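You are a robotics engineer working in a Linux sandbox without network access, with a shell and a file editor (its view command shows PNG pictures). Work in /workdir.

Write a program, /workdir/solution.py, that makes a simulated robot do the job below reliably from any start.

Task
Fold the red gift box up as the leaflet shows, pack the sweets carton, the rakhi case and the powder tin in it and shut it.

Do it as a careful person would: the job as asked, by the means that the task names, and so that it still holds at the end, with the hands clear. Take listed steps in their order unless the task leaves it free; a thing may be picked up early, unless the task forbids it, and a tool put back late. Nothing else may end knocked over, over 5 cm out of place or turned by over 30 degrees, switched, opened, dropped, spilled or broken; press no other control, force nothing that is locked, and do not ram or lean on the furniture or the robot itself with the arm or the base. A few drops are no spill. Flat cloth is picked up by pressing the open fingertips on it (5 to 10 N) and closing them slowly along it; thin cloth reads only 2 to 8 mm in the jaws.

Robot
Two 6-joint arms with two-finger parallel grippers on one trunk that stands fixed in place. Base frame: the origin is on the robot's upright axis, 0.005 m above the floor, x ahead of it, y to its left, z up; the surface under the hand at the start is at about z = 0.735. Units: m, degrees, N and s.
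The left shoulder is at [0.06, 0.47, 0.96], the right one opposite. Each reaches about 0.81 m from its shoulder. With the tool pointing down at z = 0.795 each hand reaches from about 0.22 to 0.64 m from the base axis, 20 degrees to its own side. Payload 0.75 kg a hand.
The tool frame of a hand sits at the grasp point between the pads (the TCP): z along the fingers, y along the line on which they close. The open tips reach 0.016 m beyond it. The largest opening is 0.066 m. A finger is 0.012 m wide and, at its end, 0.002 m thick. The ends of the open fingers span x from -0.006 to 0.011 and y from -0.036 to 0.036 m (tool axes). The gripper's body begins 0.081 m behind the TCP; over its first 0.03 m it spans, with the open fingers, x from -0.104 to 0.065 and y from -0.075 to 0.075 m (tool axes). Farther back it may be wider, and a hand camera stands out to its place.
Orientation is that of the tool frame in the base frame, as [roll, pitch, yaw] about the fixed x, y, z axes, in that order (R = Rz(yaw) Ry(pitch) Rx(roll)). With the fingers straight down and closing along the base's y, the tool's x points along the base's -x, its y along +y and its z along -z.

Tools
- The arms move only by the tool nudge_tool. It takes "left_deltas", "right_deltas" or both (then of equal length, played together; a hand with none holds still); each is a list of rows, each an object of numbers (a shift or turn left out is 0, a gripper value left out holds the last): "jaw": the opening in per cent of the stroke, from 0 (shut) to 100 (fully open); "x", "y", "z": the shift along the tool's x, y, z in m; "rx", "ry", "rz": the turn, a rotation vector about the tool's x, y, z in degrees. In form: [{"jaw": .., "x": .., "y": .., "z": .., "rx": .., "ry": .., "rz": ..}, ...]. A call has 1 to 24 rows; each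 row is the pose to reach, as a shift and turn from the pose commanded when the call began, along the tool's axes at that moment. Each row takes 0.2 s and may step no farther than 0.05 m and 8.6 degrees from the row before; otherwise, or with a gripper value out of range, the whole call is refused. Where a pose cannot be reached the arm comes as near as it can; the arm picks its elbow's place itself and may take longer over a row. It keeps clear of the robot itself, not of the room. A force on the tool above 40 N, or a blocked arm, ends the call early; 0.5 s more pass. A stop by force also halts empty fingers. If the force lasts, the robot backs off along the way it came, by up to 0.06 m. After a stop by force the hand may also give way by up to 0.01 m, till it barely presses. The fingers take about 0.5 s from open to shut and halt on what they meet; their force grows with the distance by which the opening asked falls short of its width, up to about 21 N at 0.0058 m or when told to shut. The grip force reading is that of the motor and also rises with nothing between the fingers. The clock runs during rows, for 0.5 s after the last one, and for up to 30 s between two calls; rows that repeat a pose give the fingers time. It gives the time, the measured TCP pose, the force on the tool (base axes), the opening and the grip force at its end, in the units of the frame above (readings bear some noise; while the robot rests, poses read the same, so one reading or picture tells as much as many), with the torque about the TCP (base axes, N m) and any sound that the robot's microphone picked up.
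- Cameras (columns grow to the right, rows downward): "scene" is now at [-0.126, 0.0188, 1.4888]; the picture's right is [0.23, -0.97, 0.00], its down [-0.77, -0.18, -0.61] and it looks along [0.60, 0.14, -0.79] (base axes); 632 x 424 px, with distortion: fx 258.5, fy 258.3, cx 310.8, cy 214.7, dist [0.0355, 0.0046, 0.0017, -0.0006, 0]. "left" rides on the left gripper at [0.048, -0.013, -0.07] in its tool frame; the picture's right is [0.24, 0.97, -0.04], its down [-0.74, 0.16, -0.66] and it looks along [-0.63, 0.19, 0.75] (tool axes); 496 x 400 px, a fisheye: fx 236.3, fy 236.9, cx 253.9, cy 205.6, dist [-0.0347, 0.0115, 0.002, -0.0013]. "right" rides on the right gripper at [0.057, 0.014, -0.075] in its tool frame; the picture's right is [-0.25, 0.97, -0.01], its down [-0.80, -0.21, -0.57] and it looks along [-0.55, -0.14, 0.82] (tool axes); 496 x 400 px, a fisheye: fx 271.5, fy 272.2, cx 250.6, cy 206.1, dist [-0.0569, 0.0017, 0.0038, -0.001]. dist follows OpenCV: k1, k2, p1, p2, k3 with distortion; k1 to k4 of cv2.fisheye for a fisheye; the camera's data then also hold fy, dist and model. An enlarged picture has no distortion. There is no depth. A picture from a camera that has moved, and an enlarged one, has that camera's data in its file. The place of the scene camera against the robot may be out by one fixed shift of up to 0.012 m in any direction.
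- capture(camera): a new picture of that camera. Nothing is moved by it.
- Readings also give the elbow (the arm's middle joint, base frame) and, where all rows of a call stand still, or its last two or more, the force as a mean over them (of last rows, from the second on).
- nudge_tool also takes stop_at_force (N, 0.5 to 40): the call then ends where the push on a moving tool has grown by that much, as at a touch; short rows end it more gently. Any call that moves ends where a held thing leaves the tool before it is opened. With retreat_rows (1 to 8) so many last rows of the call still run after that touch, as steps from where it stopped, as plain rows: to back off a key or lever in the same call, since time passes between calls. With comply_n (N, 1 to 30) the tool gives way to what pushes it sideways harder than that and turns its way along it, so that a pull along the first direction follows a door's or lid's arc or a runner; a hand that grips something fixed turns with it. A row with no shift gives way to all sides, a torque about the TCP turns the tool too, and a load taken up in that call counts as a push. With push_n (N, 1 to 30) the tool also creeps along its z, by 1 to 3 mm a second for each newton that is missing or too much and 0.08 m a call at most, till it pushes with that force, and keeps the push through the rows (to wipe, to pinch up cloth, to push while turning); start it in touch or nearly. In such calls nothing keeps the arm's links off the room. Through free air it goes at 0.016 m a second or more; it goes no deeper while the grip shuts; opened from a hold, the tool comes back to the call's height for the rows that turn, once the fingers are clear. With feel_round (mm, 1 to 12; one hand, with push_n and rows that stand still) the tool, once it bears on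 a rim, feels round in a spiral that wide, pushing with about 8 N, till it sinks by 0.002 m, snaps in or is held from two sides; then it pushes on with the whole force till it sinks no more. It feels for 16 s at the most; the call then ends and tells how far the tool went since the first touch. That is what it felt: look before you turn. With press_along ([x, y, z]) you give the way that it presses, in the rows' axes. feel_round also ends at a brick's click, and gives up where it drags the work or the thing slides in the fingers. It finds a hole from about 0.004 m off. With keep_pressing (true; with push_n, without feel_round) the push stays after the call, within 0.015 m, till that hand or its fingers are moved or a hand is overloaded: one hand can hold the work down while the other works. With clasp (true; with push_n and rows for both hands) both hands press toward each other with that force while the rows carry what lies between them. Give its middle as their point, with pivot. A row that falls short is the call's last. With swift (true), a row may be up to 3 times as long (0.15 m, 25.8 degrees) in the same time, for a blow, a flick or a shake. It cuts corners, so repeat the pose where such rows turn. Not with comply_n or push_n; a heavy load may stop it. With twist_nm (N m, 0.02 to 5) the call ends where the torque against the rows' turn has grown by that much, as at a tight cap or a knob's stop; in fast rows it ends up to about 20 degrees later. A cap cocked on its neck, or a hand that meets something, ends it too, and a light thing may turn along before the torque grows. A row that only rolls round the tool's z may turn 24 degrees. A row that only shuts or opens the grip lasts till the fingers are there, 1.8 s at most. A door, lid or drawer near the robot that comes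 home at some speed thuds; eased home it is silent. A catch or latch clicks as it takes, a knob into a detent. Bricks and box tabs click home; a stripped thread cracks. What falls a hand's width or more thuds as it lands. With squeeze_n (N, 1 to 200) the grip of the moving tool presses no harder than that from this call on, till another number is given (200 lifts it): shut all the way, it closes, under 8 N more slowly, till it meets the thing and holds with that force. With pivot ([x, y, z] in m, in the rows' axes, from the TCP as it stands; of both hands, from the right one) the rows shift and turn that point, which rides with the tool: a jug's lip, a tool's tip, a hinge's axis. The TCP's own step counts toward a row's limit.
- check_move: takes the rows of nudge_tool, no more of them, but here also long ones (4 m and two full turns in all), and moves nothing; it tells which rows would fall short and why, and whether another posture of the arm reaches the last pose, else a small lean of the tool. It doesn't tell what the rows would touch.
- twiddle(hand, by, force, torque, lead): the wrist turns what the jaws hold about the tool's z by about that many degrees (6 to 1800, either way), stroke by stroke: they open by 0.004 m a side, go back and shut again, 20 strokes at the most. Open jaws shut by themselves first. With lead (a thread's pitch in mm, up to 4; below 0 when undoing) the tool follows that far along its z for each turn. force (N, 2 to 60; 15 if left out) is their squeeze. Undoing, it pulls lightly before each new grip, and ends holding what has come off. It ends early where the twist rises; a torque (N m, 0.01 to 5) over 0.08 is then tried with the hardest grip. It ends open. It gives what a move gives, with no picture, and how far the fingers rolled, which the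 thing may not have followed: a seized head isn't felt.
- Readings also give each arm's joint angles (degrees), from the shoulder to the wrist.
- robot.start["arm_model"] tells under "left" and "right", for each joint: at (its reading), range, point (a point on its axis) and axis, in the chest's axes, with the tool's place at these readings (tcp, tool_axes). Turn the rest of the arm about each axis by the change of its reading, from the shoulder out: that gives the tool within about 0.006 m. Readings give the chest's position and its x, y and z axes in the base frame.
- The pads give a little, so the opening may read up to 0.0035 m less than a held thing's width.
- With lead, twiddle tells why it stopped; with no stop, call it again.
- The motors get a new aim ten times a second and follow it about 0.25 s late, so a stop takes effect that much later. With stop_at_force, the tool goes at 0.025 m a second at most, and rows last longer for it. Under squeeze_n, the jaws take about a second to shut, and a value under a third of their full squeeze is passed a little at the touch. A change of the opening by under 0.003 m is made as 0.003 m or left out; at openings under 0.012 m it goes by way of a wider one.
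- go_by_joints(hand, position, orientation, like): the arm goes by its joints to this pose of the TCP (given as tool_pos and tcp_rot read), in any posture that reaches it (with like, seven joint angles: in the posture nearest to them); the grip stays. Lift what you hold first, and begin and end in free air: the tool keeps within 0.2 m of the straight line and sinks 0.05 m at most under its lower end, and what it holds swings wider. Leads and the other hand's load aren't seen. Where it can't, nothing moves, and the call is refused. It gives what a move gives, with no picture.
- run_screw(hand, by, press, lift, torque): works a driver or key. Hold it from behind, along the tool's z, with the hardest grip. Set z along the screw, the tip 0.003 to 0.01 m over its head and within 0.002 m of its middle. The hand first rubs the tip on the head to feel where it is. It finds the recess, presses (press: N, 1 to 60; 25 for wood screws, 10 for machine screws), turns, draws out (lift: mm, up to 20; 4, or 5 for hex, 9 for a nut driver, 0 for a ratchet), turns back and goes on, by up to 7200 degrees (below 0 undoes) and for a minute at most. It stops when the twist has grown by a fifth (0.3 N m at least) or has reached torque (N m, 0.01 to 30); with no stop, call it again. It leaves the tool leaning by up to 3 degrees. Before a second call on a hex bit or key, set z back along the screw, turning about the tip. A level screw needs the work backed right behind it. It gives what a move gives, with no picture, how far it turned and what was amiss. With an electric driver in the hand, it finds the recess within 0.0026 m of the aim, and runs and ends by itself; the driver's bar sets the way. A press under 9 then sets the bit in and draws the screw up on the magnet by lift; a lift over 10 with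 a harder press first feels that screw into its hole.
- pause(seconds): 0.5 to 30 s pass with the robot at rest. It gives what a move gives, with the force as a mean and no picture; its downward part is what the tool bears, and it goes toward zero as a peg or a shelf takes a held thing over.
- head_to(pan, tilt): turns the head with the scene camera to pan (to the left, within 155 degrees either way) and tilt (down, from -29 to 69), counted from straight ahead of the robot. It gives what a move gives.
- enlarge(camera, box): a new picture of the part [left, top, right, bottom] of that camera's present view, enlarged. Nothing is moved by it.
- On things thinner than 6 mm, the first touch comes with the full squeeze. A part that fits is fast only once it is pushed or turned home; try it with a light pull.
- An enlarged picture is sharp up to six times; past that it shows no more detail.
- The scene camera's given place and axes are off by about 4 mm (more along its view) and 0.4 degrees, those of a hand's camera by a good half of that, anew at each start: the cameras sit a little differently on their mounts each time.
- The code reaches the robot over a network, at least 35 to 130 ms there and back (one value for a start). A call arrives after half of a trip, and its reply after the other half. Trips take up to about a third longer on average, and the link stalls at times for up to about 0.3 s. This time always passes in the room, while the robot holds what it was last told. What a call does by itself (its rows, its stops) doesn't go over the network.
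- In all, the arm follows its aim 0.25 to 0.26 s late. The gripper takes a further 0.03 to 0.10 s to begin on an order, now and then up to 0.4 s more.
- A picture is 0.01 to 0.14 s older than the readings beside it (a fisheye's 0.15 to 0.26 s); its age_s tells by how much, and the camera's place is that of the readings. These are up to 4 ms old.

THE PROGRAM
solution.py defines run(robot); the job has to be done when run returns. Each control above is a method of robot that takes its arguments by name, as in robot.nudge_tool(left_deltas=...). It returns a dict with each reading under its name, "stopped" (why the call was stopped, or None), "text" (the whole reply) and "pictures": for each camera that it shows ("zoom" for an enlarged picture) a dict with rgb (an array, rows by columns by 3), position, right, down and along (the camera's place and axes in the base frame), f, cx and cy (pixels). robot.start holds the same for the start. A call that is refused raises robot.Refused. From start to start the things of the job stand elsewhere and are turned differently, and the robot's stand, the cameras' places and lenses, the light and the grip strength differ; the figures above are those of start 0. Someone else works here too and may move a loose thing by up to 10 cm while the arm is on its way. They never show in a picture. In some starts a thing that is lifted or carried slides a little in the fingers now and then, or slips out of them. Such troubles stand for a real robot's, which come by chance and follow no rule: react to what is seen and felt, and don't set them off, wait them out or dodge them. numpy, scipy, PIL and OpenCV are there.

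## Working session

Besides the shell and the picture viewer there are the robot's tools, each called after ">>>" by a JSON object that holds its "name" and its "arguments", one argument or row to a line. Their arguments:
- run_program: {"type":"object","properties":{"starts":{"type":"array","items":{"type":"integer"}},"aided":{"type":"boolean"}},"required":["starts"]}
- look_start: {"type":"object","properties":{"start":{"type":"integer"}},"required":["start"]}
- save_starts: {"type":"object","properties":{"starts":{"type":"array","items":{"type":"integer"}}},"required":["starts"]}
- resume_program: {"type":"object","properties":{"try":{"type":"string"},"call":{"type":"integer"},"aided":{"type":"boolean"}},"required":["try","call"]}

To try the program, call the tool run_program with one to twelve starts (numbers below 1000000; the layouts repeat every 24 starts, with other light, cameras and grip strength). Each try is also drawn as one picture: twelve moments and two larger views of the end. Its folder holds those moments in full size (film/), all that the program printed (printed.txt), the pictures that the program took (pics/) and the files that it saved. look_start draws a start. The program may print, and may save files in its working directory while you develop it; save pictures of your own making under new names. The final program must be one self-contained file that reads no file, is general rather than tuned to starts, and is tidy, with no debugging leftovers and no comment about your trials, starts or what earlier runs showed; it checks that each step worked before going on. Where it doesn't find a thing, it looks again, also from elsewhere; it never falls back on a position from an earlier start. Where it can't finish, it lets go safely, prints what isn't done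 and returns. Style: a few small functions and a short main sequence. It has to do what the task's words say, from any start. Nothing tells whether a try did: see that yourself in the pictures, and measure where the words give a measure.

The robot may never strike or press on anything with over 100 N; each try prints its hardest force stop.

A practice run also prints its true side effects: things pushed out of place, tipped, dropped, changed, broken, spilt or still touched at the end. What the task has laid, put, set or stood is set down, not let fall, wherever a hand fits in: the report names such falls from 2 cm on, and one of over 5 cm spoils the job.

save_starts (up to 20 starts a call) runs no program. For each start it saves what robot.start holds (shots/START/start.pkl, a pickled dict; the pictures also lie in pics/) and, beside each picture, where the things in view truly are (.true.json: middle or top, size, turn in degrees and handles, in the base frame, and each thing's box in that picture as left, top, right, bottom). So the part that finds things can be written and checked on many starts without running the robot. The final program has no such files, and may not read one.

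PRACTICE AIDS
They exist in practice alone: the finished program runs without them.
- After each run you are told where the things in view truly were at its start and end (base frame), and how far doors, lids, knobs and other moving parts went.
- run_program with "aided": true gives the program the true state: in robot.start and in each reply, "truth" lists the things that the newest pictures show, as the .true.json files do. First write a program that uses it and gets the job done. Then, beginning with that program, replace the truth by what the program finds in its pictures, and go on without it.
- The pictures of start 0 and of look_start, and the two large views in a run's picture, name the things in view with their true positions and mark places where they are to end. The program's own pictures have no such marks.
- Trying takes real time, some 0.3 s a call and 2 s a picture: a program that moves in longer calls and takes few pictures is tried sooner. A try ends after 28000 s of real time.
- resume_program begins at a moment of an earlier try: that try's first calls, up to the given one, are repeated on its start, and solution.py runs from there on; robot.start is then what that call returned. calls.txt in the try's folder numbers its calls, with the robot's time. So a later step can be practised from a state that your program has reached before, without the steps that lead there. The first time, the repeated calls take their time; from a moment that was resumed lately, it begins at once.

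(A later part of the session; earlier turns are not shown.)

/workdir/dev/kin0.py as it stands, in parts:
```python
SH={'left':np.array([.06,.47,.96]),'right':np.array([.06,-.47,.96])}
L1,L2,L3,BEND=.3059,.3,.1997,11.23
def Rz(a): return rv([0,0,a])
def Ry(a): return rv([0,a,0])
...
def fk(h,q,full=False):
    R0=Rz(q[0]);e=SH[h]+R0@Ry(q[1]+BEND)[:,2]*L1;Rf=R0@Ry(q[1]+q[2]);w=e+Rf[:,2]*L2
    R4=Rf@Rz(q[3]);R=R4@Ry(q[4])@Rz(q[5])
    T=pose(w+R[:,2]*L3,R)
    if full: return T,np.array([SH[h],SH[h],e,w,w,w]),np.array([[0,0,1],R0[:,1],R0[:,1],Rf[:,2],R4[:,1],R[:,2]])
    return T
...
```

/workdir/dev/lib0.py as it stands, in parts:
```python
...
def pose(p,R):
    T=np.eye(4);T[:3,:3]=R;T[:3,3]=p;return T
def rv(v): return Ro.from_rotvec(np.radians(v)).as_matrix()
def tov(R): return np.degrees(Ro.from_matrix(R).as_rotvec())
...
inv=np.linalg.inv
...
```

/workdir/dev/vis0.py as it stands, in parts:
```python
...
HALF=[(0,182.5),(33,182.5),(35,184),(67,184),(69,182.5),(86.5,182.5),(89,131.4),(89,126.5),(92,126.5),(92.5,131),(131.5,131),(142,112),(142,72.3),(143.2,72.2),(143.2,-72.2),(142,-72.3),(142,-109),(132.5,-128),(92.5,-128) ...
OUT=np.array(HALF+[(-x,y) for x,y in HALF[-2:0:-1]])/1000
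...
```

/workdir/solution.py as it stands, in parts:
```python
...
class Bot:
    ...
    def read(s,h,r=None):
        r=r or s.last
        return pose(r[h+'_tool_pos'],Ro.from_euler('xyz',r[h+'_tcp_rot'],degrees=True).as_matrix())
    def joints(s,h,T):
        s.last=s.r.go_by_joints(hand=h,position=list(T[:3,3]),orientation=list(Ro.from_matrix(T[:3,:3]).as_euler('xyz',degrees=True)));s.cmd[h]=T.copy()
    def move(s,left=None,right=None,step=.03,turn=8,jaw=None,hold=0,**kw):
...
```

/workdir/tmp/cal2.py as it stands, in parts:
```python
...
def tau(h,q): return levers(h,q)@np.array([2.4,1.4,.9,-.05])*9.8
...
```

```bash
cd /workdir; cat > tmp/ba2.py <<'E'
import sys;sys.path.insert(0,'tmp')
from cal import *
from cal2 import tau
np.set_printoptions(precision=2)
D=pickle.load(open('tmp/cal.pkl','rb'));nE=len(OUT)
D=[x for x in D if x['e']<.35 and x['n']>70]
for x in D:
    cov,P,N,I,tgt=x['x'];pic=x['pic'];K=np.array([[pic['f'],0,pic['cx']],[0,pic['fy'],pic['cy']],[0,0,1]])
    u=cv2.fisheye.undistortPoints(tgt[None].astype('f8'),K,np.array(pic['dist']))[0];r=np.c_[u,np.ones(len(u))];x['ray']=r/np.linalg.norm(r,axis=1)[:,None]
    x['C']=inv(x['B'])@x['Tt']@x['M'];c=x['C'][:3,3];x['P']=P.copy();x['P'][:,2]=np.where(((c-P)*N).sum(1)>0,0,1)
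    t=np.linalg.norm(P[:,:2]-OUT[I],axis=1)/np.linalg.norm(OUT[(I+1)%nE]-OUT[I],axis=1);m=I>=nE//2
    x['I']=np.where(m,nE-1-I,I);x['t']=np.where(m,1-t,t)
def res(x,T,g):
    G=g[2:].reshape(-1,2);N=x['x'][2]
    P=x['P']*[1,1,(2+g[0])/1000]+N*((G[x['I'],0]*(1-x['t'])+G[x['I'],1]*x['t'])/1000)[:,None]
    n=np.cross(P-T[:3,3],np.cross(N,[0,0,1]));n/=np.linalg.norm(n,axis=1)[:,None]
    return ((n*(x['ray']@T[:3,:3].T)).sum(1)*250+g[1])/.2
def jac(f,p):
    r=f(p);return r,np.array([(f(p+e*1e-3)-r)/1e-3 for e in np.eye(len(p))]).T
dT=lambda v:pose(v[:3]/1000,rv(v[3:6]))
g=np.zeros(2+nE)
for it in range(8):
    H=np.eye(len(g))*4;b=g*4;keep=[]
    for x in D:
        r,J=jac(lambda p:res(x,x['C']@dT(p),g+p[6:]),np.zeros(6+len(g)));w=1/(1+r*r);A=J.T@(J*w[:,None]);a=J.T@(w*r);Ai=inv(A[:6,:6]+1e-4*np.eye(6))
        H+=A[6:,6:]-A[6:,:6]@Ai@A[:6,6:];b=b+a[6:]-A[6:,:6]@Ai@a[:6];keep.append((Ai,A,a));x['H']=A[:6,:6];x['r']=r
    dg=-np.linalg.solve(H,b);g+=dg
    for x,(Ai,A,a) in zip(D,keep): x['C']=x['C']@dT(-Ai@(a[:6]+A[:6,6:]@dg))
print('med',np.median(abs(np.concatenate([x['r'] for x in D])))*.2,g[:2])
for i,e in enumerate(g[2:].reshape(-1,2)):
    if abs(e).max()>.001: print('  ',HALF[i],HALF[i+1],e)
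pickle.dump(D,open('tmp/cal3.pkl','wb'))
E
python3 tmp/ba2.py; cat > tmp/ba3.py <<'E'
import sys;sys.path.insert(0,'tmp')
from cal2 import *
D=pickle.load(open('tmp/cal3.pkl','rb'))
dT=lambda v:pose(v[:3]/1000,rv(v[3:6]))
for st,h in((0,'right'),(2,'right'),(4,'right'),(2,'left'),(0,'left')):
    d=[x for x in D if x['st']==st and x['h']==h]
    for x in d: x['tau']=tau(h,x['q'])
    W=[np.linalg.cholesky(inv(inv(x['H']+1e-5*np.eye(6))*4+np.diag([.01]*3+[.0003]*3))).T for x in d]
    for name in('','len','base','len base','len base grav','len base tilt','len base wrist'):
        def model(p,x):
            T,P,A=fk(h,x['q']+p[:6]+('grav' in name)*p[12:18]*x['tau'],True)
            T[:3,3]+=(('len' in name)*((P[2]-P[1])*p[18]/.3+(P[3]-P[2])*p[19]/.3)+('base' in name)*p[20:23]+('wrist' in name)*(A[1]*p[25]+A[4]*p[26]+np.cross(A[3],A[4])*p[27]+np.cross(A[4],A[5])*p[28]))/1000
            if 'tilt' in name: T=x['B']@pose([0,0,0],rv([p[23],p[24],0]))@inv(x['B'])@T
            return T@x['M']@dT(p[6:12])
        def f(p):
            r=[]
            for x,w in zip(d,W):
                E=inv(x['B']@x['C'])@model(p,x);r+=list(w@np.r_[E[:3,3]*1000,tov(E[:3,:3])])
            return np.r_[r,p[:6]/4,p[6:9]/3,p[9:12]/.3,p[12:18],p[18:]/5]
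        s=least_squares(f,np.zeros(29),loss='soft_l1');p=s.x
        print(st,h,name,'cost %.0f'%s.cost,*(['off',p[:6],'mount',p[6:12],p[12:][abs(p[12:])>1e-4]] if name in('base','len base','len base grav') else []))
E
python3 tmp/ba3.py
```

```text
med 0.0834235333755616 [-0.47 -0.23]
   (0, 182.5) (33, 182.5) [-0.6  -0.59]
   (35, 184) (67, 184) [-0.06 -0.12]
   (69, 182.5) (86.5, 182.5) [-0.62 -0.55]
   (86.5, 182.5) (89, 131.4) [-0.69 -0.36]
   (92.5, 131) (131.5, 131) [1.14 1.21]
   (131.5, 131) (142, 112) [ 0.55 -0.3 ]
   (142, 112) (142, 72.3) [-0.34 -0.61]
   (143.2, 72.2) (143.2, -72.2) [-0.32 -0.31]
   (142, -72.3) (142, -109) [-0.68 -0.42]
   (142, -109) (132.5, -128) [-0.35 -0.33]
   (132.5, -128) (92.5, -128) [1.09 1.15]
   (87.3, -130) (105, -141) [0.   2.18]
   (105, -141) (120, -158) [1.94 0.85]
   (120, -158) (132.5, -181) [0.64 0.08]
   (132.5, -181) (132.5, -247) [-0.13 -0.11]
   (132.5, -247) (87.3, -264) [-0.53 -0.03]
   (83.5, -269) (72, -312) [-0.37 -0.17]
   (72, -312) (0, -312) [1.1  1.57]
0 right  cost 355
0 right len cost 329
0 right base cost 267 off [ 0.62 -0.35  0.21 -0.41  1.21  2.34] mount [-0.44 -0.23 -1.27 -0.02  0.15  0.12] [ 6.69 -0.62 -2.05]
0 right len base cost 257 off [ 0.54 -0.04 -0.02 -0.43  1.13  2.29] mount [-0.51 -0.95 -0.37 -0.04  0.15  0.12] [-1.51  2.11  5.01 -1.27  2.94]
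0 right len base grav cost 247 off [ 0.54 -0.24  0.12 -0.42  1.06  2.27] mount [-0.51 -1.55  0.44 -0.07  0.14  0.11] [ 0.02  0.    0.38  0.12 -2.05 -1.9   2.99  5.16 -1.04  5.  ]
0 right len base tilt cost 127
0 right len base wrist cost 226
2 right  cost 278
2 right len cost 267
2 right base cost 249 off [-0.33  0.08 -0.19  0.08  1.08  3.42] mount [-3.64 -0.45 -2.15 -0.03 -0.02  0.03] [ 1.53  1.13 -1.11]
2 right len base cost 237 off [-0.29 -0.06 -0.07  0.07  1.08  3.46] mount [-3.5   0.13 -2.82 -0.03 -0.03  0.02] [-0.21 -1.87  3.19  2.36 -3.42]
2 right len base grav cost 223 off [-0.27 -0.11  0.18  0.13  1.13  3.46] mount [-3.41  0.81 -3.89 -0.04 -0.06  0.  ] [ 0.02 -0.13 -0.36 -0.09 -1.82 -1.27 -2.23  3.79  2.26 -3.91]
2 right len base tilt cost 222
2 right len base wrist cost 229
4 right  cost 281
4 right len cost 277
4 right base cost 173 off [-0.54 -0.66  0.53  2.99  0.73 -0.82] mount [ 0.35 -1.98 -3.98 -0.02  0.14  0.08] [ 5.48 -1.52 -3.2 ]
4 right len base cost 166 off [-0.54 -0.77  0.63  3.    0.75 -0.82] mount [ 0.32 -2.09 -3.86 -0.02  0.15  0.08] [ 1.38  0.6   5.01 -2.16 -4.21]
4 right len base grav cost 161 off [-0.51 -0.5   0.67  2.99  0.79 -0.79] mount [ 0.29 -1.8  -4.44 -0.02  0.15  0.08] [-0.01 -0.09 -0.02 -0.06 -1.14  1.34 -1.4   5.64 -1.87 -5.76]
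4 right len base tilt cost 103
4 right len base wrist cost 142
2 left  cost 255
2 left len cost 198
2 left base cost 176 off [ 0.57 -0.08  0.1  -1.3  -0.43  5.04] mount [ 0.55 -0.61  2.47  0.02 -0.04 -0.02] [-2.52  0.75 -1.03]
2 left len base cost 176 off [ 0.57 -0.06  0.08 -1.3  -0.43  5.04] mount [ 0.56 -0.6   2.47  0.02 -0.04 -0.02] [-0.24  0.1  -2.49  0.68 -0.76]
2 left len base grav cost 162 off [ 0.6  -0.55 -0.43 -1.31 -0.37  5.09] mount [ 0.73 -0.63  2.43  0.02 -0.06 -0.03] [ 0.    0.23  0.   -0.27 -3.   -0.66  1.05 -2.58  0.23 -2.58]
2 left len base tilt cost 173
2 left len base wrist cost 174
0 left  cost 257
0 left len cost 222
0 left base cost 166 off [ 0.01  0.25 -0.19  0.11  1.12 -0.82] mount [ 2.47 -0.93 -0.42 -0.26  0.3   0.17] [3.45 0.45 0.75]
0 left len base cost 156 off [ 0.02  0.31 -0.22  0.1   1.09 -0.81] mount [ 2.48 -0.65 -0.73 -0.25  0.3   0.17] [-1.6  -0.5   4.42 -1.27  1.27]
0 left len base grav cost 144 off [ 0.04 -0.05 -0.05  0.12  1.14 -0.76] mount [ 2.44 -0.67 -0.7  -0.26  0.3   0.17] [ 0.01  0.    0.12 -0.13 -2.53 -2.08 -0.48  4.5  -2.18  0.5 ]
0 left len base tilt cost 155
0 left len base wrist cost 153
```

```bash
cd /workdir; cat > tmp/ba4.py <<'E'
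import sys;sys.path.insert(0,'tmp')
from cal2 import *
D=pickle.load(open('tmp/cal3.pkl','rb'))
dT=lambda v:pose(v[:3]/1000,rv(v[3:6]))
def fkg(h,q,G):
    I=np.eye(3);o=np.zeros(3)
    return pose(SH[h],I)@dT(G[0])@pose(o,Rz(q[0]))@dT(G[1])@pose(o,Ry(q[1]))@pose(Ry(BEND)[:,2]*L1,I)@dT(G[2])@pose(o,Ry(q[2]))@pose([0,0,L2],I)@dT(G[3])@pose(o,Rz(q[3]))@dT(G[4])@pose(o,Ry(q[4]))@dT(G[5])@pose([0,0,L3],Rz(q[5]))
for st,h in((0,'right'),(2,'right'),(4,'right'),(2,'left')):
    d=[x for x in D if x['st']==st and x['h']==h];qm=np.mean([x['q'] for x in d],0)
    for i,x in enumerate(d): x['tau']=tau(h,x['q']);x['dir']=np.sign(x['q']-d[i-1]['q'])
    W=[np.linalg.cholesky(inv(inv(x['H']+1e-5*np.eye(6))*4+np.diag([.01]*3+[.0003]*3))).T for x in d]
    for name in('base','all','base scale','base sin','base dir','base sgn','base err','all scale dir sgn'):
        def model(p,x):
            G=p[12:48].reshape(6,6).copy()
            if 'all' not in name: G[1:]=0
            q=x['q']+p[:6]+('scale' in name)*p[48:54]*(x['q']-qm)/100+('sin' in name)*(p[48:54]*np.sin(np.radians(x['q']))+p[54:60]*np.cos(np.radians(x['q'])))+('dir' in name)*p[54:60]*x['dir']+('sgn' in name)*p[60:66]*np.sign(x['tau'])+('err' in name)*p[60:66]*(x['q']-x['qc'])
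            return fkg(h,q,G)@x['M']@dT(p[6:12])
        def f(p):
            r=[]
            for x,w in zip(d,W):
                E=inv(x['B']@x['C'])@model(p,x);r+=list(w@np.r_[E[:3,3]*1000,tov(E[:3,:3])])
            return np.r_[r,p[:6]/4,p[6:9]/3,p[9:12]/.3,p[12:48]/np.tile([3,3,3,.5,.5,.5],6),p[48:]]
        s=least_squares(f,np.zeros(66),loss='soft_l1',max_nfev=25);p=s.x
        e=np.array([((model(p,x)-x['B']@x['C'])@inv(x['M']))[:3,3]*1000 for x in d if np.sqrt(np.diag(x['x'][0])[:3].sum())<2.2])
        print(st,h,name,'cost %.0f'%s.cost,np.sqrt((e**2).mean(0)),p[12:18],p[48:][abs(p[48:])>1e-4] if 'all' not in name else '')
E
python3 tmp/ba4.py
```

```text
0 right base cost 132 [0.32 0.44 0.26] [ 4.94 -0.03 -2.35 -0.01  0.65  0.01] []
0 right all cost 118 [0.33 0.39 0.26] [ 5.12  0.26 -0.68 -0.11  0.71  0.  ] 
0 right base scale cost 124 [0.33 0.42 0.26] [ 5.66  0.87 -3.03 -0.02  0.65  0.  ] [ 0.15  0.05 -0.19 -0.11 -0.09 -0.04]
0 right base sin cost 116 [0.34 0.48 0.25] [ 6.11  1.05 -3.37  0.02  0.61 -0.02] [ 1.11  0.19  0.02 -0.17 -0.25 -0.02  0.93  0.04  0.05  0.28 -0.27 -0.02]
0 right base dir cost 115 [0.33 0.39 0.27] [ 4.7  -0.27 -1.77  0.1   0.53  0.  ] [-0.    0.    0.   -0.05 -0.   -0.03]
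0 right base sgn cost 131 [0.31 0.44 0.26] [ 4.91 -0.05 -2.28  0.01  0.63  0.  ] [-0.03 -0.01  0.01 -0.   -0.01]
0 right base err cost 126 [0.3  0.42 0.26] [ 4.95 -0.01 -1.78  0.01  0.63  0.  ] [0.05 0.   0.03 0.14 0.06 0.1 ]
0 right all scale dir sgn cost 90 [0.39 0.36 0.28] [ 6.76  1.22 -0.89  0.01  0.55  0.  ] 
2 right base cost 224 [0.53 0.35 0.24] [ 1.92  0.3  -1.15  0.33 -0.44 -0.  ] []
2 right all cost 204 [0.5  0.29 0.19] [ 3.32  1.16  0.6   0.21 -0.24 -0.01] 
2 right base scale cost 217 [0.53 0.34 0.24] [ 1.81  0.61 -0.9   0.31 -0.47 -0.01] [ 0.05  0.07  0.02 -0.15  0.04 -0.02]
2 right base sin cost 217 [0.52 0.3  0.22] [ 1.84  0.52 -0.96  0.3  -0.45 -0.  ] [-0.15 -0.37  0.29 -0.07 -0.35  0.01 -0.12 -0.91 -0.14  0.03 -0.5   0.02]
2 right base dir cost 225 [0.51 0.38 0.23] [ 1.6   0.28 -0.66  0.3  -0.4  -0.05] [-0.01 -0.    0.01 -0.01 -0.    0.02]
2 right base sgn cost 220 [0.51 0.38 0.25] [ 1.81  0.38 -1.31  0.33 -0.43 -0.  ] [ 0.04 -0.02 -0.02  0.   -0.03]
2 right base err cost 220 [0.52 0.34 0.24] [ 1.79  0.36 -1.07  0.31 -0.44 -0.  ] [ 0.06  0.   -0.    0.03 -0.06 -0.06]
2 right all scale dir sgn cost 184 [0.5  0.28 0.19] [ 4.84  1.77  0.03  0.24 -0.3  -0.03] 
4 right base cost 104 [0.36 0.22 0.23] [ 2.94 -1.68 -0.68  0.19  0.23 -0.01] []
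4 right all cost 89 [0.36 0.2  0.2 ] [ 3.53 -1.34 -0.09  0.06  0.38 -0.01] 
4 right base scale cost 94 [0.39 0.25 0.23] [ 2.58 -2.13  0.47  0.24  0.17 -0.01] [-0.07 -0.25 -0.07 -0.12 -0.15 -0.02]
4 right base sin cost 91 [0.4  0.23 0.25] [ 2.2  -2.46  0.52  0.24  0.16 -0.01] [-0.22 -0.87  0.45 -0.03 -0.29 -0.02 -0.11 -1.51 -0.13  0.1  -0.25 -0.  ]
4 right base dir cost 96 [0.38 0.24 0.22] [ 2.78 -1.99 -0.28  0.18  0.23 -0.01] [-0.01 -0.01  0.   -0.02 -0.   -0.01]
4 right base sgn cost 101 [0.36 0.21 0.23] [ 3.03 -1.76 -0.79  0.18  0.24 -0.01] [-0.01  0.   -0.   -0.02 -0.01]
4 right base err cost 98 [0.38 0.2  0.24] [ 2.94 -1.85 -0.38  0.18  0.22 -0.01] [ 0.06  0.   -0.02  0.07  0.01  0.05]
4 right all scale dir sgn cost 94 [0.54 0.34 0.21] [ 0.43 -0.43  0.05  0.12  0.15 -0.33] 
2 left base cost 173 [0.28 0.38 0.67] [-2.07  0.91 -1.36  0.03 -0.07  0.01] []
2 left all cost 163 [0.31 0.41 0.64] [-0.47  1.27  0.48  0.01 -0.03  0.01] 
2 left base scale cost 167 [0.31 0.39 0.68] [-2.08  1.   -1.42 -0.18 -0.19  0.01] [ 0.07  0.13  0.12 -0.14  0.12 -0.03]
2 left base sin cost 154 [0.32 0.36 0.63] [-2.23  0.95 -1.11 -0.15 -0.21  0.01] [-0.11  0.2   0.69 -0.06  0.15 -0.09  0.07  0.03  0.45 -0.03 -0.03 -0.05]
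2 left base dir cost 167 [0.31 0.39 0.66] [-2.15  1.14 -0.89 -0.02 -0.12  0.01] [ 0.   -0.01 -0.   -0.03  0.   -0.01]
2 left base sgn cost 170 [0.3  0.39 0.67] [-2.16  0.98 -1.22 -0.07 -0.12  0.01] [ 0.01  0.01 -0.03 -0.03]
2 left base err cost 163 [0.31 0.38 0.61] [-2.38  0.96 -1.42 -0.04 -0.09  0.01] [-0.03  0.01  0.08  0.06  0.09  0.03]
2 left all scale dir sgn cost 153 [0.35 0.43 0.64] [-0.31 -0.11  0.83 -0.3  -0.23  0.  ] 
```

```bash
cd /workdir; mkdir -p src; cat > src/a_geom.py <<'E'
"""Fold the red gift box, pack three gifts in it and shut it.

Lengths are in millimetres and angles in degrees, except where the robot is called.
Box frame: origin on the table under the middle of the box's floor, y toward the front wall, z up.
A hand's pose is that of the point between its fingertips.
"""
import cv2
import numpy as np
from numpy.linalg import inv, norm
from scipy.spatial.transform import Rotation

# ---------------------------------------------------------------- geometry

X, Y, Z = np.eye(3)
DOWN = np.diag([-1.0, 1.0, -1.0])


def rot(vector):
    return cv2.Rodrigues(np.radians(np.asarray(vector, float)))[0]


def rotvec(R):
    return Rotation.from_matrix(R[:3, :3]).as_rotvec(degrees=True)


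def pose(p=(0, 0, 0), R=np.eye(3)):
    T = np.eye(4)
    T[:3, :3], T[:3, 3] = R, p
    return T


def offset(six):
    return pose(six[:3], rot(six[3:]))


def about(point, vector):
    R = rot(vector)
    return pose(point - R @ point, R)


def apply(T, points):
    return np.asarray(points, float) @ T[:3, :3].T + T[:3, 3]


def unit(v):
    return v / (norm(v, axis=-1, keepdims=True) + 1e-12)


def blend(A, B, t):
    return pose(A[:3, 3] + t * (B - A)[:3, 3], A[:3, :3] @ rot(t * rotvec(A[:3, :3].T @ B[:3, :3])))


def wrap(angle, period=360):
    return (angle + period / 2) % period - period / 2


# ---------------------------------------------------------------- the arms

HANDS = ("left", "right")
SHOULDER = {"left": np.array([60.0, 470, 960]), "right": np.array([60.0, -470, 960])}
UPPER_ARM, FOREARM, HAND, ELBOW_BEND, TIP = 305.9, 300.0, 215.7, 11.23, 16.0


def chain(hand, q):
    """Fingertip pose, elbow, wrist and joint axes at the joint angles q."""
    waist = rot(Z * q[0])
    elbow = SHOULDER[hand] + UPPER_ARM * waist @ rot(Y * (q[1] + ELBOW_BEND))[:, 2]
    forearm = waist @ rot(Y * (q[1] + q[2])) @ rot(Z * q[3])
    wrist = elbow + FOREARM * forearm[:, 2]
    R = forearm @ rot(Y * q[4]) @ rot(Z * q[5])
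    axes = np.array([Z, waist[:, 1], waist[:, 1], forearm[:, 2], forearm[:, 1], R[:, 2]])
    return pose(wrist + HAND * R[:, 2], R), elbow, wrist, axes


def joints(hand, T):
    """Joint angles for a fingertip pose, elbow up and wrist bent down; the arm stretches toward one too far off."""
    d = T[:3, 3] - HAND * T[:3, 2] - SHOULDER[hand]
    reach = min(norm(d), UPPER_ARM + FOREARM - 0.01)
    waist, slope = np.degrees([np.arctan2(d[1], d[0]), np.arccos(d[2] / norm(d))])
    upper, fore = (np.degrees(np.arccos((a * a + reach * reach - b * b) / (2 * a * reach)))
                   for a, b in ((UPPER_ARM, FOREARM), (FOREARM, UPPER_ARM)))
    M = (rot(Z * waist) @ rot(Y * (slope + fore))).T @ T[:3, :3]
    wrist = np.degrees([np.arctan2(M[1, 2], M[0, 2]), np.arccos(min(M[2, 2], 1)), np.arctan2(M[2, 1], -M[2, 0])])
    return np.array([waist, slope - upper - ELBOW_BEND, upper + fore + ELBOW_BEND, *wrist])


def sag_and_friction(hand, q):
    """How far each joint hangs below its command, and how far it trails it."""
    T, elbow, wrist, axes = chain(hand, q)
    gripper = 0.1 * T[:3, 2] + 0.007 * T[:3, 0]
    forearm = gripper + 1.75e-3 * (wrist - elbow)
    arm = forearm + 3.04e-3 * (elbow - SHOULDER[hand])
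    load = (np.cross(Z, [arm, arm, forearm, gripper, gripper, gripper]) * axes).sum(1)
    return load * [0, 1.02, 0.98, 4.18, 1.58, 0], [0.12, 0.19, 0.42, 0.12, 0.17, 0.13] + abs(load) * [0, 0.6, 0, 1.65, 0, 0]


def hand_balls(opening):
    """Balls (x, y, z, radius) that fill a hand, in the axes of its fingertips."""
    finger = [(0, 0.7 * r, -2.7 * r, r) for r in (2, 3, 4.5)]
    finger += [(s * x, y, z, r) for s in (-1, 1) for x, y, z, r in
               ((4, 1, -3, 1.7), (5, 2, -8, 2.7), (6, 4, -15, 4), (7, 6, -23, 5.5), (9, 8.5, -33, 7.5),
                (11, 12, -46, 10), (16, 14.5, -61, 12), (16, 16, -77, 13))]
    balls = [(x, s * (y + opening / 2), z, r) for s in (-1, 1) for x, y, z, r in finger]
    balls += [(0, y, -108, 26) for y in (-58, -30, 0, 30, 58)]
    balls += [(0, 0, z, 38) for z in (-145, -180, -215)]
    return np.array(balls + [(50, 0, -95, 25), (-85, 0, -137, 34), (-50, 0, -143, 22)], float)


# ---------------------------------------------------------------- the box

CARD = 1.5


def box_panels():
    """name: (parent, outline in the flat blank); an outline's first edge is the crease to its parent."""
    def strip(y0, y1, w0, w1):
        return [(-w0, y0), (w0, y0), (w1, y1), (-w1, y1)]

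    panels = {"floor": (None, strip(-74.5, 74.5, 91, 91)),
              "front": ("floor", strip(74.5, 126.5, 91, 91)),
              "rim": ("front", strip(126.5, 131.4, 88.6, 88.6)),
              "inner": ("rim", strip(131.4, 182.3, 88.6, 85.9)),
              "back": ("floor", strip(-74.5, -126.5, 91, 91)),
              "lid": ("back", strip(-126.5, -269, 87.3, 87.3)),
              "flap": ("lid", strip(-269, -313.3, 83.2, 71.5))}
    for side, s in (("far", 1), ("near", -1)):
        for name, parent, outline in (
                ("side", "floor", [(91, -72.3), (91, 72.3), (142.9, 72.3), (142.9, -72.3)]),
                ("front ear", side + " side", [(92.5, 72.3), (141.5, 72.3), (141.5, 112), (131.4, 132.2), (92.5, 132.2)]),
                ("back ear", side + " side", [(92.5, -72.3), (141.5, -72.3), (141.5, -109.2), (131.6, -129.1), (92.5, -129.1)]),
                ("wing", "lid", [(87.3, -264), (87.3, -129.5), (97, -133), (106.4, -139.4), (120.6, -157.5), (132.4, -181),
                                 (132.4, -246.5)])):
            panels[f"{side} {name}"] = (parent, [(s * x, y) for x, y in outline])
    return {name: (parent, anticlockwise(np.c_[outline, [CARD / 2] * len(outline)]))
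            for name, (parent, outline) in panels.items()}


def anticlockwise(corners):
    turning = np.cross(corners[1] - corners[0], corners[2] - corners[1])[2]
    return corners if turning > 0 else np.roll(corners[::-1], 2, axis=0)


PANELS = box_panels()
CREASES = list(PANELS)[1:]


def panel_frames(box, angles):
    """For each panel, the motion that takes it from the flat blank to its place."""
    frames = {"floor": box}
    for name in CREASES:
        parent, corners = PANELS[name]
        frames[name] = frames[parent] @ about(corners[0], unit(corners[1] - corners[0]) * angles.get(name, 0))
    return frames


def edge_points(step=4.0):
    """Points along all panels' edges: place, direction and number of the panel."""
    rows = [(*(a + unit(b - a) * t), *unit(b - a), k)
            for k, (_, corners) in enumerate(PANELS.values())
            for a, b in zip(corners, np.roll(corners, -1, axis=0)) for t in np.arange(3, norm(b - a) - 2, step)]
    rows = np.array(rows)
    return rows[:, :3], rows[:, 3:6], rows[:, 6].astype(int)


EDGE_AT, EDGE_ALONG, EDGE_PANEL = edge_points()


def cast(frames, origin, rays):
    """Distance to the first panel along each ray and that panel's number (-1 for none)."""
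    depth, hit = np.full(len(rays), np.inf), np.full(len(rays), -1)
    for k, (name, (_, corners)) in enumerate(PANELS.items()):
        back = inv(frames[name])
        o, d = apply(back, origin), rays @ back[:3, :3].T
        t = (CARD / 2 - o[2]) / (d[:, 2] + 1e-12)
        inward = np.cross(Z, unit(np.roll(corners, -1, axis=0) - corners))
        inside = ((o + t[:, None] * d) @ inward.T > (corners * inward).sum(1) - 0.8).all(1)
        first = inside & (t > 0) & (t < depth)
        depth[first], hit[first] = t[first], k
    return depth, hit


E
cat > src/b_vision.py <<'E'
# ---------------------------------------------------------------- seeing

DECK_EDGE, DECK_TOP = 186.0, 833.0


class View:
    """A picture with its camera and the arms' readings."""

    def __init__(self, camera, picture, q, openings):
        self.camera, self.data, self.q, self.openings = camera, picture, dict(q), dict(openings)
        self.rgb = cv2.GaussianBlur(picture["rgb"].astype(np.float32), (0, 0), 0.7)
        u, _, vt = np.linalg.svd(np.array([picture["right"], picture["down"], picture["along"]]).T)
        self.mount = pose(1000 * np.array(picture["position"]), u @ vt)
        if camera in HANDS:
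            self.mount = inv(chain(camera, q[camera])[0]) @ self.mount

    def pixels(self, points):
        """Where points, given in the camera's axes, show."""
        x, y, z = np.moveaxis(points, -1, 0)
        model, k = self.data.get("model"), self.data.get("dist")
        if model == "fisheye":
            r = np.hypot(x, y) + 1e-9
            t = np.minimum(np.arctan2(r, z), 1.6)
            s = t * (1 + k[0] * t ** 2 + k[1] * t ** 4 + k[2] * t ** 6 + k[3] * t ** 8) / r
            a, b = x * s, y * s
        else:
            a, b = x / np.maximum(z, 1e-3), y / np.maximum(z, 1e-3)
            if model:
                r = a * a + b * b
                s = 1 + k[0] * r + k[1] * r * r + k[4] * r ** 3
                a, b = a * s + 2 * k[2] * a * b + k[3] * (r + 2 * a * a), b * s + k[2] * (r + 2 * b * b) + 2 * k[3] * a * b
        return np.stack([self.data["f"] * a + self.data["cx"], self.data.get("fy", self.data["f"]) * b + self.data["cy"]], -1)

    def colours(self, pixels):
        return cv2.remap(self.rgb, pixels.astype(np.float32), None, cv2.INTER_LINEAR)


def redness(rgb):
    return (rgb[..., 0] - rgb[..., 1]) / (rgb[..., 0] + rgb[..., 1] + 10)


BOX, FOLDS = slice(0, 6), slice(6, 20)
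ERRORS = {"scene": slice(20, 26), "left": slice(26, 44), "right": slice(44, 62)}


def box_pose(x):
    return pose(x[:3], rot(Z * x[5]) @ rot([x[3], x[4], 0]))


def true_tip(x, hand, q):
    errors = x[ERRORS[hand]]
    return arm_base(x, hand) @ chain(hand, q + errors[12:])[0]


def arm_base(x, hand):
    return pose(SHOULDER[hand]) @ offset(x[ERRORS[hand]][6:12]) @ pose(-SHOULDER[hand])


def camera_pose(x, view):
    T = view.mount @ offset(x[ERRORS[view.camera]][:6])
    return true_tip(x, view.camera, view.q[view.camera]) @ T if view.camera in HANDS else T


def arm_balls(x, hand, q, opening):
    T, elbow, wrist, _ = chain(hand, q + x[ERRORS[hand]][12:])
    balls = hand_balls(opening)
    links = np.r_[np.linspace(wrist, elbow, 9)[1:], np.linspace(elbow, SHOULDER[hand], 7)[1:], [SHOULDER[hand] - 90 * Z]]
    return apply(arm_base(x, hand), np.r_[apply(T, balls[:, :3]), links]), np.r_[balls[:, 3], [36] * 5, [55] * 3, [45] * 6, 100]


def edges_in_space(x):
    frames = panel_frames(box_pose(x), dict(zip(CREASES, x[FOLDS])))
    T = np.array(list(frames.values()))[EDGE_PANEL]
    return np.einsum("nij,nj->ni", T[:, :3, :3], EDGE_AT) + T[:, :3, 3], T[:, :3, :3], frames


def unhidden(x, view, points):
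    """Which points the robot itself doesn't hide from a camera."""
    camera = camera_pose(x, view)
    eye = camera[:3, 3]
    rays, depth = unit(points - eye), norm(points - eye, axis=1)
    free = rays @ camera[:3, 2] > 0.55
    for hand in HANDS:
        centres, radii = arm_balls(x, hand, view.q[hand], view.openings[hand])
        along, distance = rays @ (centres - eye).T, norm(centres - eye, axis=1)
        radii = radii + 1 + 0.012 * distance
        free &= ~((distance ** 2 - along ** 2 < radii ** 2) & (along > 0) & (along < depth[:, None]) & (distance > 1.3 * radii)).any(1)
    if view.camera == "scene":
        free &= eye[0] + rays[:, 0] * (DECK_TOP - eye[2]) / rays[:, 2] > DECK_EDGE + 8
    return free


def edge_motion(x, view, free):
    """Pixels of all edge points and how they move with the free parts of the state."""
    points, back = edges_in_space(x)[0], inv(camera_pose(x, view))
    pixels = view.pixels(apply(back, points))
    J = np.zeros((len(points), 2, len(x)))
    for i in np.r_[BOX, FOLDS, ERRORS[view.camera]]:
        if free[i]:
            moved = x + 0.01 * (np.arange(len(x)) == i)
            seen = apply(back, edges_in_space(moved)[0]) if i < FOLDS.stop else apply(inv(camera_pose(moved, view)), points)
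            J[:, :, i] = (view.pixels(seen) - pixels) / 0.01
    return J


def visible_edges(x, view):
    """Edge points that should show: number, pixel, outward normal, and whether no card lies behind them."""
    points, axes, frames = edges_in_space(x)
    camera = camera_pose(x, view)
    eye, back = camera[:3, 3], inv(camera)
    rays, depth = unit(points - eye), norm(points - eye, axis=1)
    along, face = np.einsum("nij,nj->ni", axes, EDGE_ALONG), axes[:, :, 2]
    out = unit(np.cross(along, rays)) * np.sign((rays * face).sum(1))[:, None]
    aside = out * (1.2 + 2.5 * depth / view.data["f"])[:, None]
    behind_depth, behind = cast(frames, eye, unit(points + aside - eye))
    faces = np.array([T[:3, 2] for T in frames.values()])
    distinct = (behind < 0) | (abs((faces[behind] * face).sum(1)) < 0.85) & (behind_depth > depth - 15)
    index = np.flatnonzero(distinct & (cast(frames, eye, rays)[0] > depth - 4) & unhidden(x, view, points))
    points = (points + face * CARD / 2 * np.sign((out * face).sum(1))[:, None])[index]
    pixels = view.pixels(apply(back, points))
    normal = unit(view.pixels(apply(back, points + 0.1 * along[index])) - pixels)[:, ::-1] * [1, -1]
    normal *= np.sign(((view.pixels(apply(back, points + 0.1 * out[index])) - pixels) * normal).sum(1))[:, None]
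    inside = ((pixels > 3) & (pixels < np.array(view.rgb.shape[1::-1]) - 4)).all(1)
    return index[inside], pixels[inside], normal[inside], behind[index][inside] < 0


def edge_strength(view, pixels, normal, outline, reach):
    """How much each place along the normals looks like an edge of the card; 1 is just enough."""
    steps = np.arange(-reach - 3, reach + 3.01, 0.5)
    rgb = view.colours(pixels[:, None] + normal[:, None] * steps[:, None])
    red, light = redness(rgb), np.log(rgb.sum(2) + 30)
    against_table = (red[:, 4:-8] - red[:, 8:-4]) / 0.05
    against_card = abs(light[:, 4:-8] - light[:, 8:-4]) / 0.06 * (red[:, 12:] > 0.2)
    strength = np.where(outline[:, None], against_table, against_card)
    return steps[6:-6], strength * (red[:, 3:-9] > 0.2) * (rgb[:, 12:].max(2) > 25)


def find_edges(x, view, reach):
    """Edge points found within reach pixels of their expected place: number, normal and distance."""
    index, pixels, normal, outline = visible_edges(x, view)
    if not len(index):
        return index, normal, np.zeros(0), index
    steps, strength = edge_strength(view, pixels, normal, outline, reach)
    peak = (strength[:, 1:-1] >= strength[:, :-2]) & (strength[:, 1:-1] >= strength[:, 2:]) & (strength[:, 1:-1] > 1)
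    k = (peak * np.minimum(strength, 3 + 0.1 * strength)[:, 1:-1] / (1 + (steps[1:-1] / reach) ** 2)).argmax(1) + 1
    a, b, c = (strength[np.arange(len(k)), k + i] for i in (-1, 0, 1))
    found = peak.any(1)
    return index[found], normal[found], (steps[k] + 0.25 * (a - c) / np.minimum(a - 2 * b + c, -1e-6))[found], index


class Belief:
    """Mean and covariance of the box's pose, its creases' angles and the errors of the cameras and the arms."""

    def __init__(self):
        arm = [2, 2, 2, 0.25, 0.25, 0.25, 3, 3, 3, 0.4, 0.4, 0.4, 0.4, 0.6, 0.6, 2, 2, 3]
        self.x = np.zeros(62)
        self.cov = np.diag(np.square([30, 30, 10, 0.01, 0.01, 5] + [0.01] * 14 + [7, 7, 8, 0.4, 0.4, 0.4] + arm + arm))

    @property
    def box(self):
        return box_pose(self.x)

    @property
    def angles(self):
        return dict(zip(CREASES, self.x[FOLDS]))

    def expect(self, name, angle, spread):
        i = FOLDS.start + CREASES.index(name)
        self.x[i], self.cov[i], self.cov[:, i] = angle, 0, 0
        self.cov[i, i] = spread ** 2

    def loosen(self, shift, turn):
        self.cov[[0, 1, 5], [0, 1, 5]] += np.square([shift, shift, turn])

    def fit(self, views, reaches, start=None):
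        """The state that best explains the views, its covariance, and the share of expected edges that were found."""
        x = (self.x if start is None else start).copy()
        prior, free = inv(self.cov), np.diag(self.cov) > 0.011 ** 2
        motions = [edge_motion(x, view, free) for view in views]
        for reach in reaches:
            found = [find_edges(x, view, reach) for view in views]
            J = np.concatenate([np.einsum("nk,nkp->np", f[1], motion[f[0]]) for f, motion in zip(found, motions)])
            miss, step = np.concatenate([f[2] for f in found]), np.zeros(len(x))
            for scale in np.maximum(0.5, reach * np.array([0.6, 0.4, 0.25, 0.15, 0.15])):
                weight = 1 / (1 + ((miss - J @ step) / scale) ** 2) ** 2 / (3 * scale) ** 2
                information = prior + J.T @ (J * weight[:, None])
                step = np.linalg.solve(information, prior @ (self.x - x) + J.T @ (weight * miss))
            x += step
            if abs(step).max() > 3:
                motions = [edge_motion(x, view, free) for view in views]
        return x, inv(information), (abs(miss - J @ step) < 1.2).sum() / (sum(len(f[3]) for f in found) + 5)


E
cat > src/c_motion.py <<'E'
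# ---------------------------------------------------------------- moving

GIVE = np.array([0.6, 0.2, 0.22, 0.7, 1.2, 4.0]) / 1000


class Failed(Exception):
    """A step did not work."""


class Rig:
    """The robot, with its arms' sag, friction and calibration errors made up for."""

    def __init__(self, robot):
        self.robot, self.reply, self.belief = robot, robot.start, Belief()
        self.command = {hand: self.reading(hand) for hand in HANDS}
        self.aim = {hand: self.q(hand) for hand in HANDS}
        self.heading = {hand: np.zeros(6) for hand in HANDS}
        self.push = {hand: np.zeros(3) for hand in HANDS}
        self.heard = ""

    def reading(self, hand):
        R = Rotation.from_euler("xyz", self.reply[hand + "_tcp_rot"], degrees=True).as_matrix()
        return pose(1000 * np.array(self.reply[hand + "_tool_pos"]), R) @ pose(TIP * Z)

    def q(self, hand):
        return joints(hand, self.reading(hand))

    def tip(self, hand):
        return true_tip(self.belief.x, hand, self.q(hand))

    def aimed(self, hand):
        return true_tip(self.belief.x, hand, self.aim[hand])

    def opening(self, hand):
        return 1000 * self.reply[hand + "_grip_width"]

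    def solve(self, hand, T):
        return joints(hand, inv(arm_base(self.belief.x, hand)) @ T) - self.belief.x[ERRORS[hand]][12:]

    def view(self, camera, window=None):
        reply = self.robot.enlarge(camera=camera, box=window) if window else self.robot.capture(camera=camera)
        picture = reply["pictures"]["zoom" if window else camera]
        return View(camera, picture, {h: self.q(h) for h in HANDS}, {h: self.opening(h) for h in HANDS})

    def command_for(self, hand, q, push):
        """The pose to command so that the joints come to rest at q while the fingertips push with a force."""
        T, elbow, wrist, axes = chain(hand, q)
        torque = np.cross(axes, T[:3, 3] - np.array([SHOULDER[hand]] * 2 + [elbow] + [wrist] * 3)) @ push
        q = q + GIVE * torque
        sag, friction = sag_and_friction(hand, q)
        return q, lambda heading: chain(hand, q - sag + friction * heading)[0]

    def move(self, hand, path, step=25.0, jaw=None, push=(0, 0, 0), rest=0, **options):
        """Take the fingertips through poses in rows of at most step; the opening and the push blend in on the way."""
        poses = [self.aimed(hand)]
        for T in path:
            start = poses[-1]
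            n = max(norm((T - start)[:3, 3]) / step, norm(rotvec(inv(start) @ T)) / min(7, 1.2 * step),
                    abs(self.solve(hand, T) - self.solve(hand, start)).max() / 10)
            poses += [blend(start, T, t) for t in np.linspace(0, 1, int(n - 1e-6) + 2)[1:]]
        commands = [self.command[hand]]
        q_before, before = self.command_for(hand, self.aim[hand], self.push[hand])
        for T in poses[1:]:
            self.aim[hand], self.push[hand] = self.solve(hand, T), np.array(push, float)
            q, command = self.command_for(hand, self.aim[hand], self.push[hand])
            heading = np.clip(self.heading[hand] + (q - q_before) / 0.06, -1, 1)
            if step < 10 and norm((before(heading) - commands[-1])[:3, 3]) > 4:
                commands.append(before(heading))
            commands.append(command(heading))
            self.heading[hand], q_before, before = heading, q, command
        self.send(hand, commands + commands[-1:] * rest, jaw, options)

    def send(self, hand, commands, jaw, options):
        rows = []
        for A, B in zip(commands, commands[1:]):
            n = int(max(norm((B - A)[:3, 3]) / 46, norm(rotvec(inv(A) @ B)) / 8.3)) + 1
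            rows += [blend(A, B, (i + 1) / n) for i in range(n)]
        while rows:
            origin = inv(self.command[hand] @ pose(-TIP * Z))
            shifts = [origin @ T @ pose(-TIP * Z) for T in rows[:24]]
            shifts = shifts[:next((i for i, D in enumerate(shifts) if norm(rotvec(D)) > 100), 24)]
            deltas = [dict(zip(("x", "y", "z", "rx", "ry", "rz"), map(float, [*D[:3, 3] / 1000, *rotvec(D)]))) for D in shifts]
            if jaw is not None:
                deltas[0]["jaw"] = float(np.clip(jaw / 0.66, 0, 100))
            self.reply = self.robot.nudge_tool(**{hand + "_deltas": deltas}, **options)
            self.command[hand], rows = rows[len(deltas) - 1], rows[len(deltas):]
            if self.reply["stopped"]:
                self.command[hand], self.aim[hand], self.push[hand] = self.reading(hand), self.q(hand), np.zeros(3)
                raise Failed(self.reply["stopped"])

    def swing(self, hand, T):
        """Go through free air by the joints."""
        tcp = T @ pose(-TIP * Z)
        self.reply = self.robot.go_by_joints(hand=hand, position=(tcp[:3, 3] / 1000).tolist(),
                                             orientation=Rotation.from_matrix(T[:3, :3]).as_euler("xyz", degrees=True).tolist())
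        self.command[hand], self.aim[hand] = T, self.q(hand)


def attitude(azimuth, tilt, roll=0):
    """Fingers pointing down, leaning by tilt so that they point toward an azimuth, rolled about their length."""
    return rot(Z * azimuth) @ rot(-Y * tilt) @ rot(Z * roll) @ DOWN


def bearing(v):
    return np.degrees(np.arctan2(v[1], v[0]))


PARK = {"left": pose([290, 400, 1000], DOWN), "right": pose([250, -600, 1020], attitude(-20, 0))}


E
cat > dev/devtools.py <<'E'
import pickle,time
np.set_printoptions(precision=1,suppress=True,linewidth=200)
TN={'front wall':'front','wall top':'rim','inner wall':'inner','back wall':'back','lid':'lid','lid flap':'flap'}
for a,b in(('left','far'),('right','near')):
    for c,d in(('side','side'),('front ear','front ear'),('back ear','back ear'),('lid wing','wing')): TN[a+' '+c]=b+' '+d
def log(*a):
    with open('log.txt','a') as f: print(*a,file=f)
def truth_of(r):
    A={TN[t['name'][13:]]:t['now'] for t in r.get('truth',[]) if t['name'][13:] in TN}
    b=[t for t in r.get('truth',[]) if t['name']=='red gift box']
    return A,(b and (b[0]['centre'],float(wrap(b[0]['yaw']+180)),b[0]['tilt']))
def overlay(x,v):
    im=np.ascontiguousarray(v.data['rgb'][...,::-1]);i,px,n,o=visible_edges(x,v)
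    for p,k in zip(px,o): im[int(round(p[1])),int(round(p[0]))]=(255,0,0) if k else (0,255,0)
    return im
class Spy:
    def __init__(s,r): s.r=r;s.start=r.start;s.Refused=r.Refused;s.last=r.start;s.n=0
    def __getattr__(s,k):
        def f(**a):
            s.n+=1;s.last=r=getattr(s.r,k)(**a)
            for l in r['text'].split('\n'):
                if any(w in l for w in('sound','heard','click','thud','short','stopp','microph')): log('  !!',s.n,l)
            return r
        return f
def zoom(rig,half=48,at=(0,-40,20)):
    v=rig.wide;u=v.pixels(apply(inv(camera_pose(rig.belief.x,v))@rig.belief.box,at))
    return rig.view('scene',[int(u[0]-half*1.5),int(u[1]-half),int(u[0]+half*1.5),int(u[1]+half)])
def tell(rig,tag,pic=True,hand='right',**k):
    r=rig.reply
    if pic=='hand': rig.view(hand)
    elif pic: zoom(rig,**k)
    A,b=truth_of(rig.robot.last);Bi=inv(rig.belief.box)
    log(rig.robot.n,tag,'tip',(Bi@rig.tip(hand))[:3,3],'aim',(Bi@rig.aimed(hand))[:3,3],'jaw %.1f'%rig.opening(hand),{k:v for k,v in A.items() if abs(v)>.5},b)
def save(rig): 
    pickle.dump({k:v for k,v in rig.__dict__.items() if k not in('robot','belief','wide')}|{'x':rig.belief.x,'cov':rig.belief.cov,'w':rig.wide.__dict__},open('state%d.pkl'%rig.robot.n,'wb'));log('saved at call',rig.robot.n)
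def load(robot,path):
    rig=Rig(Spy(robot));d=pickle.load(open(path,'rb'));rig.belief.x=d.pop('x');rig.belief.cov=d.pop('cov');rig.wide=View.__new__(View);rig.wide.__dict__=d.pop('w');rig.__dict__.update(d)
    rig.robot.n=int(path.split('state')[-1][:-4]);return rig
E
cat > dev/e1.py <<'E'
def calibrate(rig):
    bel=rig.belief
    views=[zoom(rig,60)];x,cov,s=bel.fit(views,(40,20,10,5,3));log('scene',s,x[:6])
    for hand in HANDS[::-1]:
        az=bearing(bel.box[:3,3]-SHOULDER[hand])
        spots=[((0,-60,150),0,0,-45),((30,40,90),0,0,-130),((0,-30,70),80,30,-170),((20,-150,80),0,0,-20),((-30,-30,70),-90,30,150),((0,20,70),0,0,130),((0,-60,60),0,25,0)] if hand=='right' else \
              [((-20,100,150),0,20,40),((-30,100,90),0,15,130),((-30,80,70),50,35,10),((0,40,70),0,30,0),((-50,80,70),-50,35,-10),((-30,100,90),0,15,-120)]
        for p,a,t,r in spots:
            rig.move(hand,[pose(apply(bel.box,p),attitude(az+a,t,r))],step=40,rest=2,jaw=66)
            views.append(rig.view(hand));b2=Belief();b2.x,b2.cov=x,cov
            x,cov,s=b2.fit(views[-1:],(30,20,10,5,3));log(hand,s,x[:6],rig.q(hand),(rig.tip(hand)-rig.aimed(hand))[:3,3])
        rig.move(hand,[pose(apply(bel.box,(0,60,200)),attitude(az,10)),PARK[hand]],step=40)
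    bel.x,bel.cov,s=bel.fit(views,(4,3,2),x);log(s,bel.x,np.sqrt(np.diag(bel.cov)))
    for i,v in enumerate(views): cv2.imwrite('ov%02d.png'%i,overlay(bel.x,v))
def run(robot):
    rig=Rig(Spy(robot))
    for h in HANDS: rig.swing(h,PARK[h])
    rig.wide=rig.view('scene');c,yaw,_=truth_of(rig.robot.last)[1]
    rig.belief.x[:3]=np.array(c)*1000;rig.belief.x[5]=yaw
    calibrate(rig);save(rig)
    B=rig.belief.box
    for hand,p,R in(('left',(0,30),attitude(-60,35)),('right',(0,-100),DOWN)):
        rig.move(hand,[B@pose([*p,100],R),B@pose([*p,15],R)],jaw=0,step=40)
        for z in(8,5,3,1,-1,-3,-6,-10,-15,-20,5,15):
            rig.move(hand,[B@pose([*p,z],R)],step=3);tell(rig,z,False,hand);log('    ',rig.reply[hand+'_force'],(rig.q(hand)-rig.aim[hand]).round(2).tolist())
        rig.move(hand,[B@pose([*p,150],R),PARK[hand]],step=40)
E
cat > mk <<'E'
#!/bin/bash
cat src/*.py dev/devtools.py "$@" > solution.py; python3 -c "import ast;ast.parse(open('/workdir/solution.py').read());exec(open('/workdir/solution.py').read())"
E
chmod +x mk; ./mk dev/e1.py
```

```text
(no output)
```

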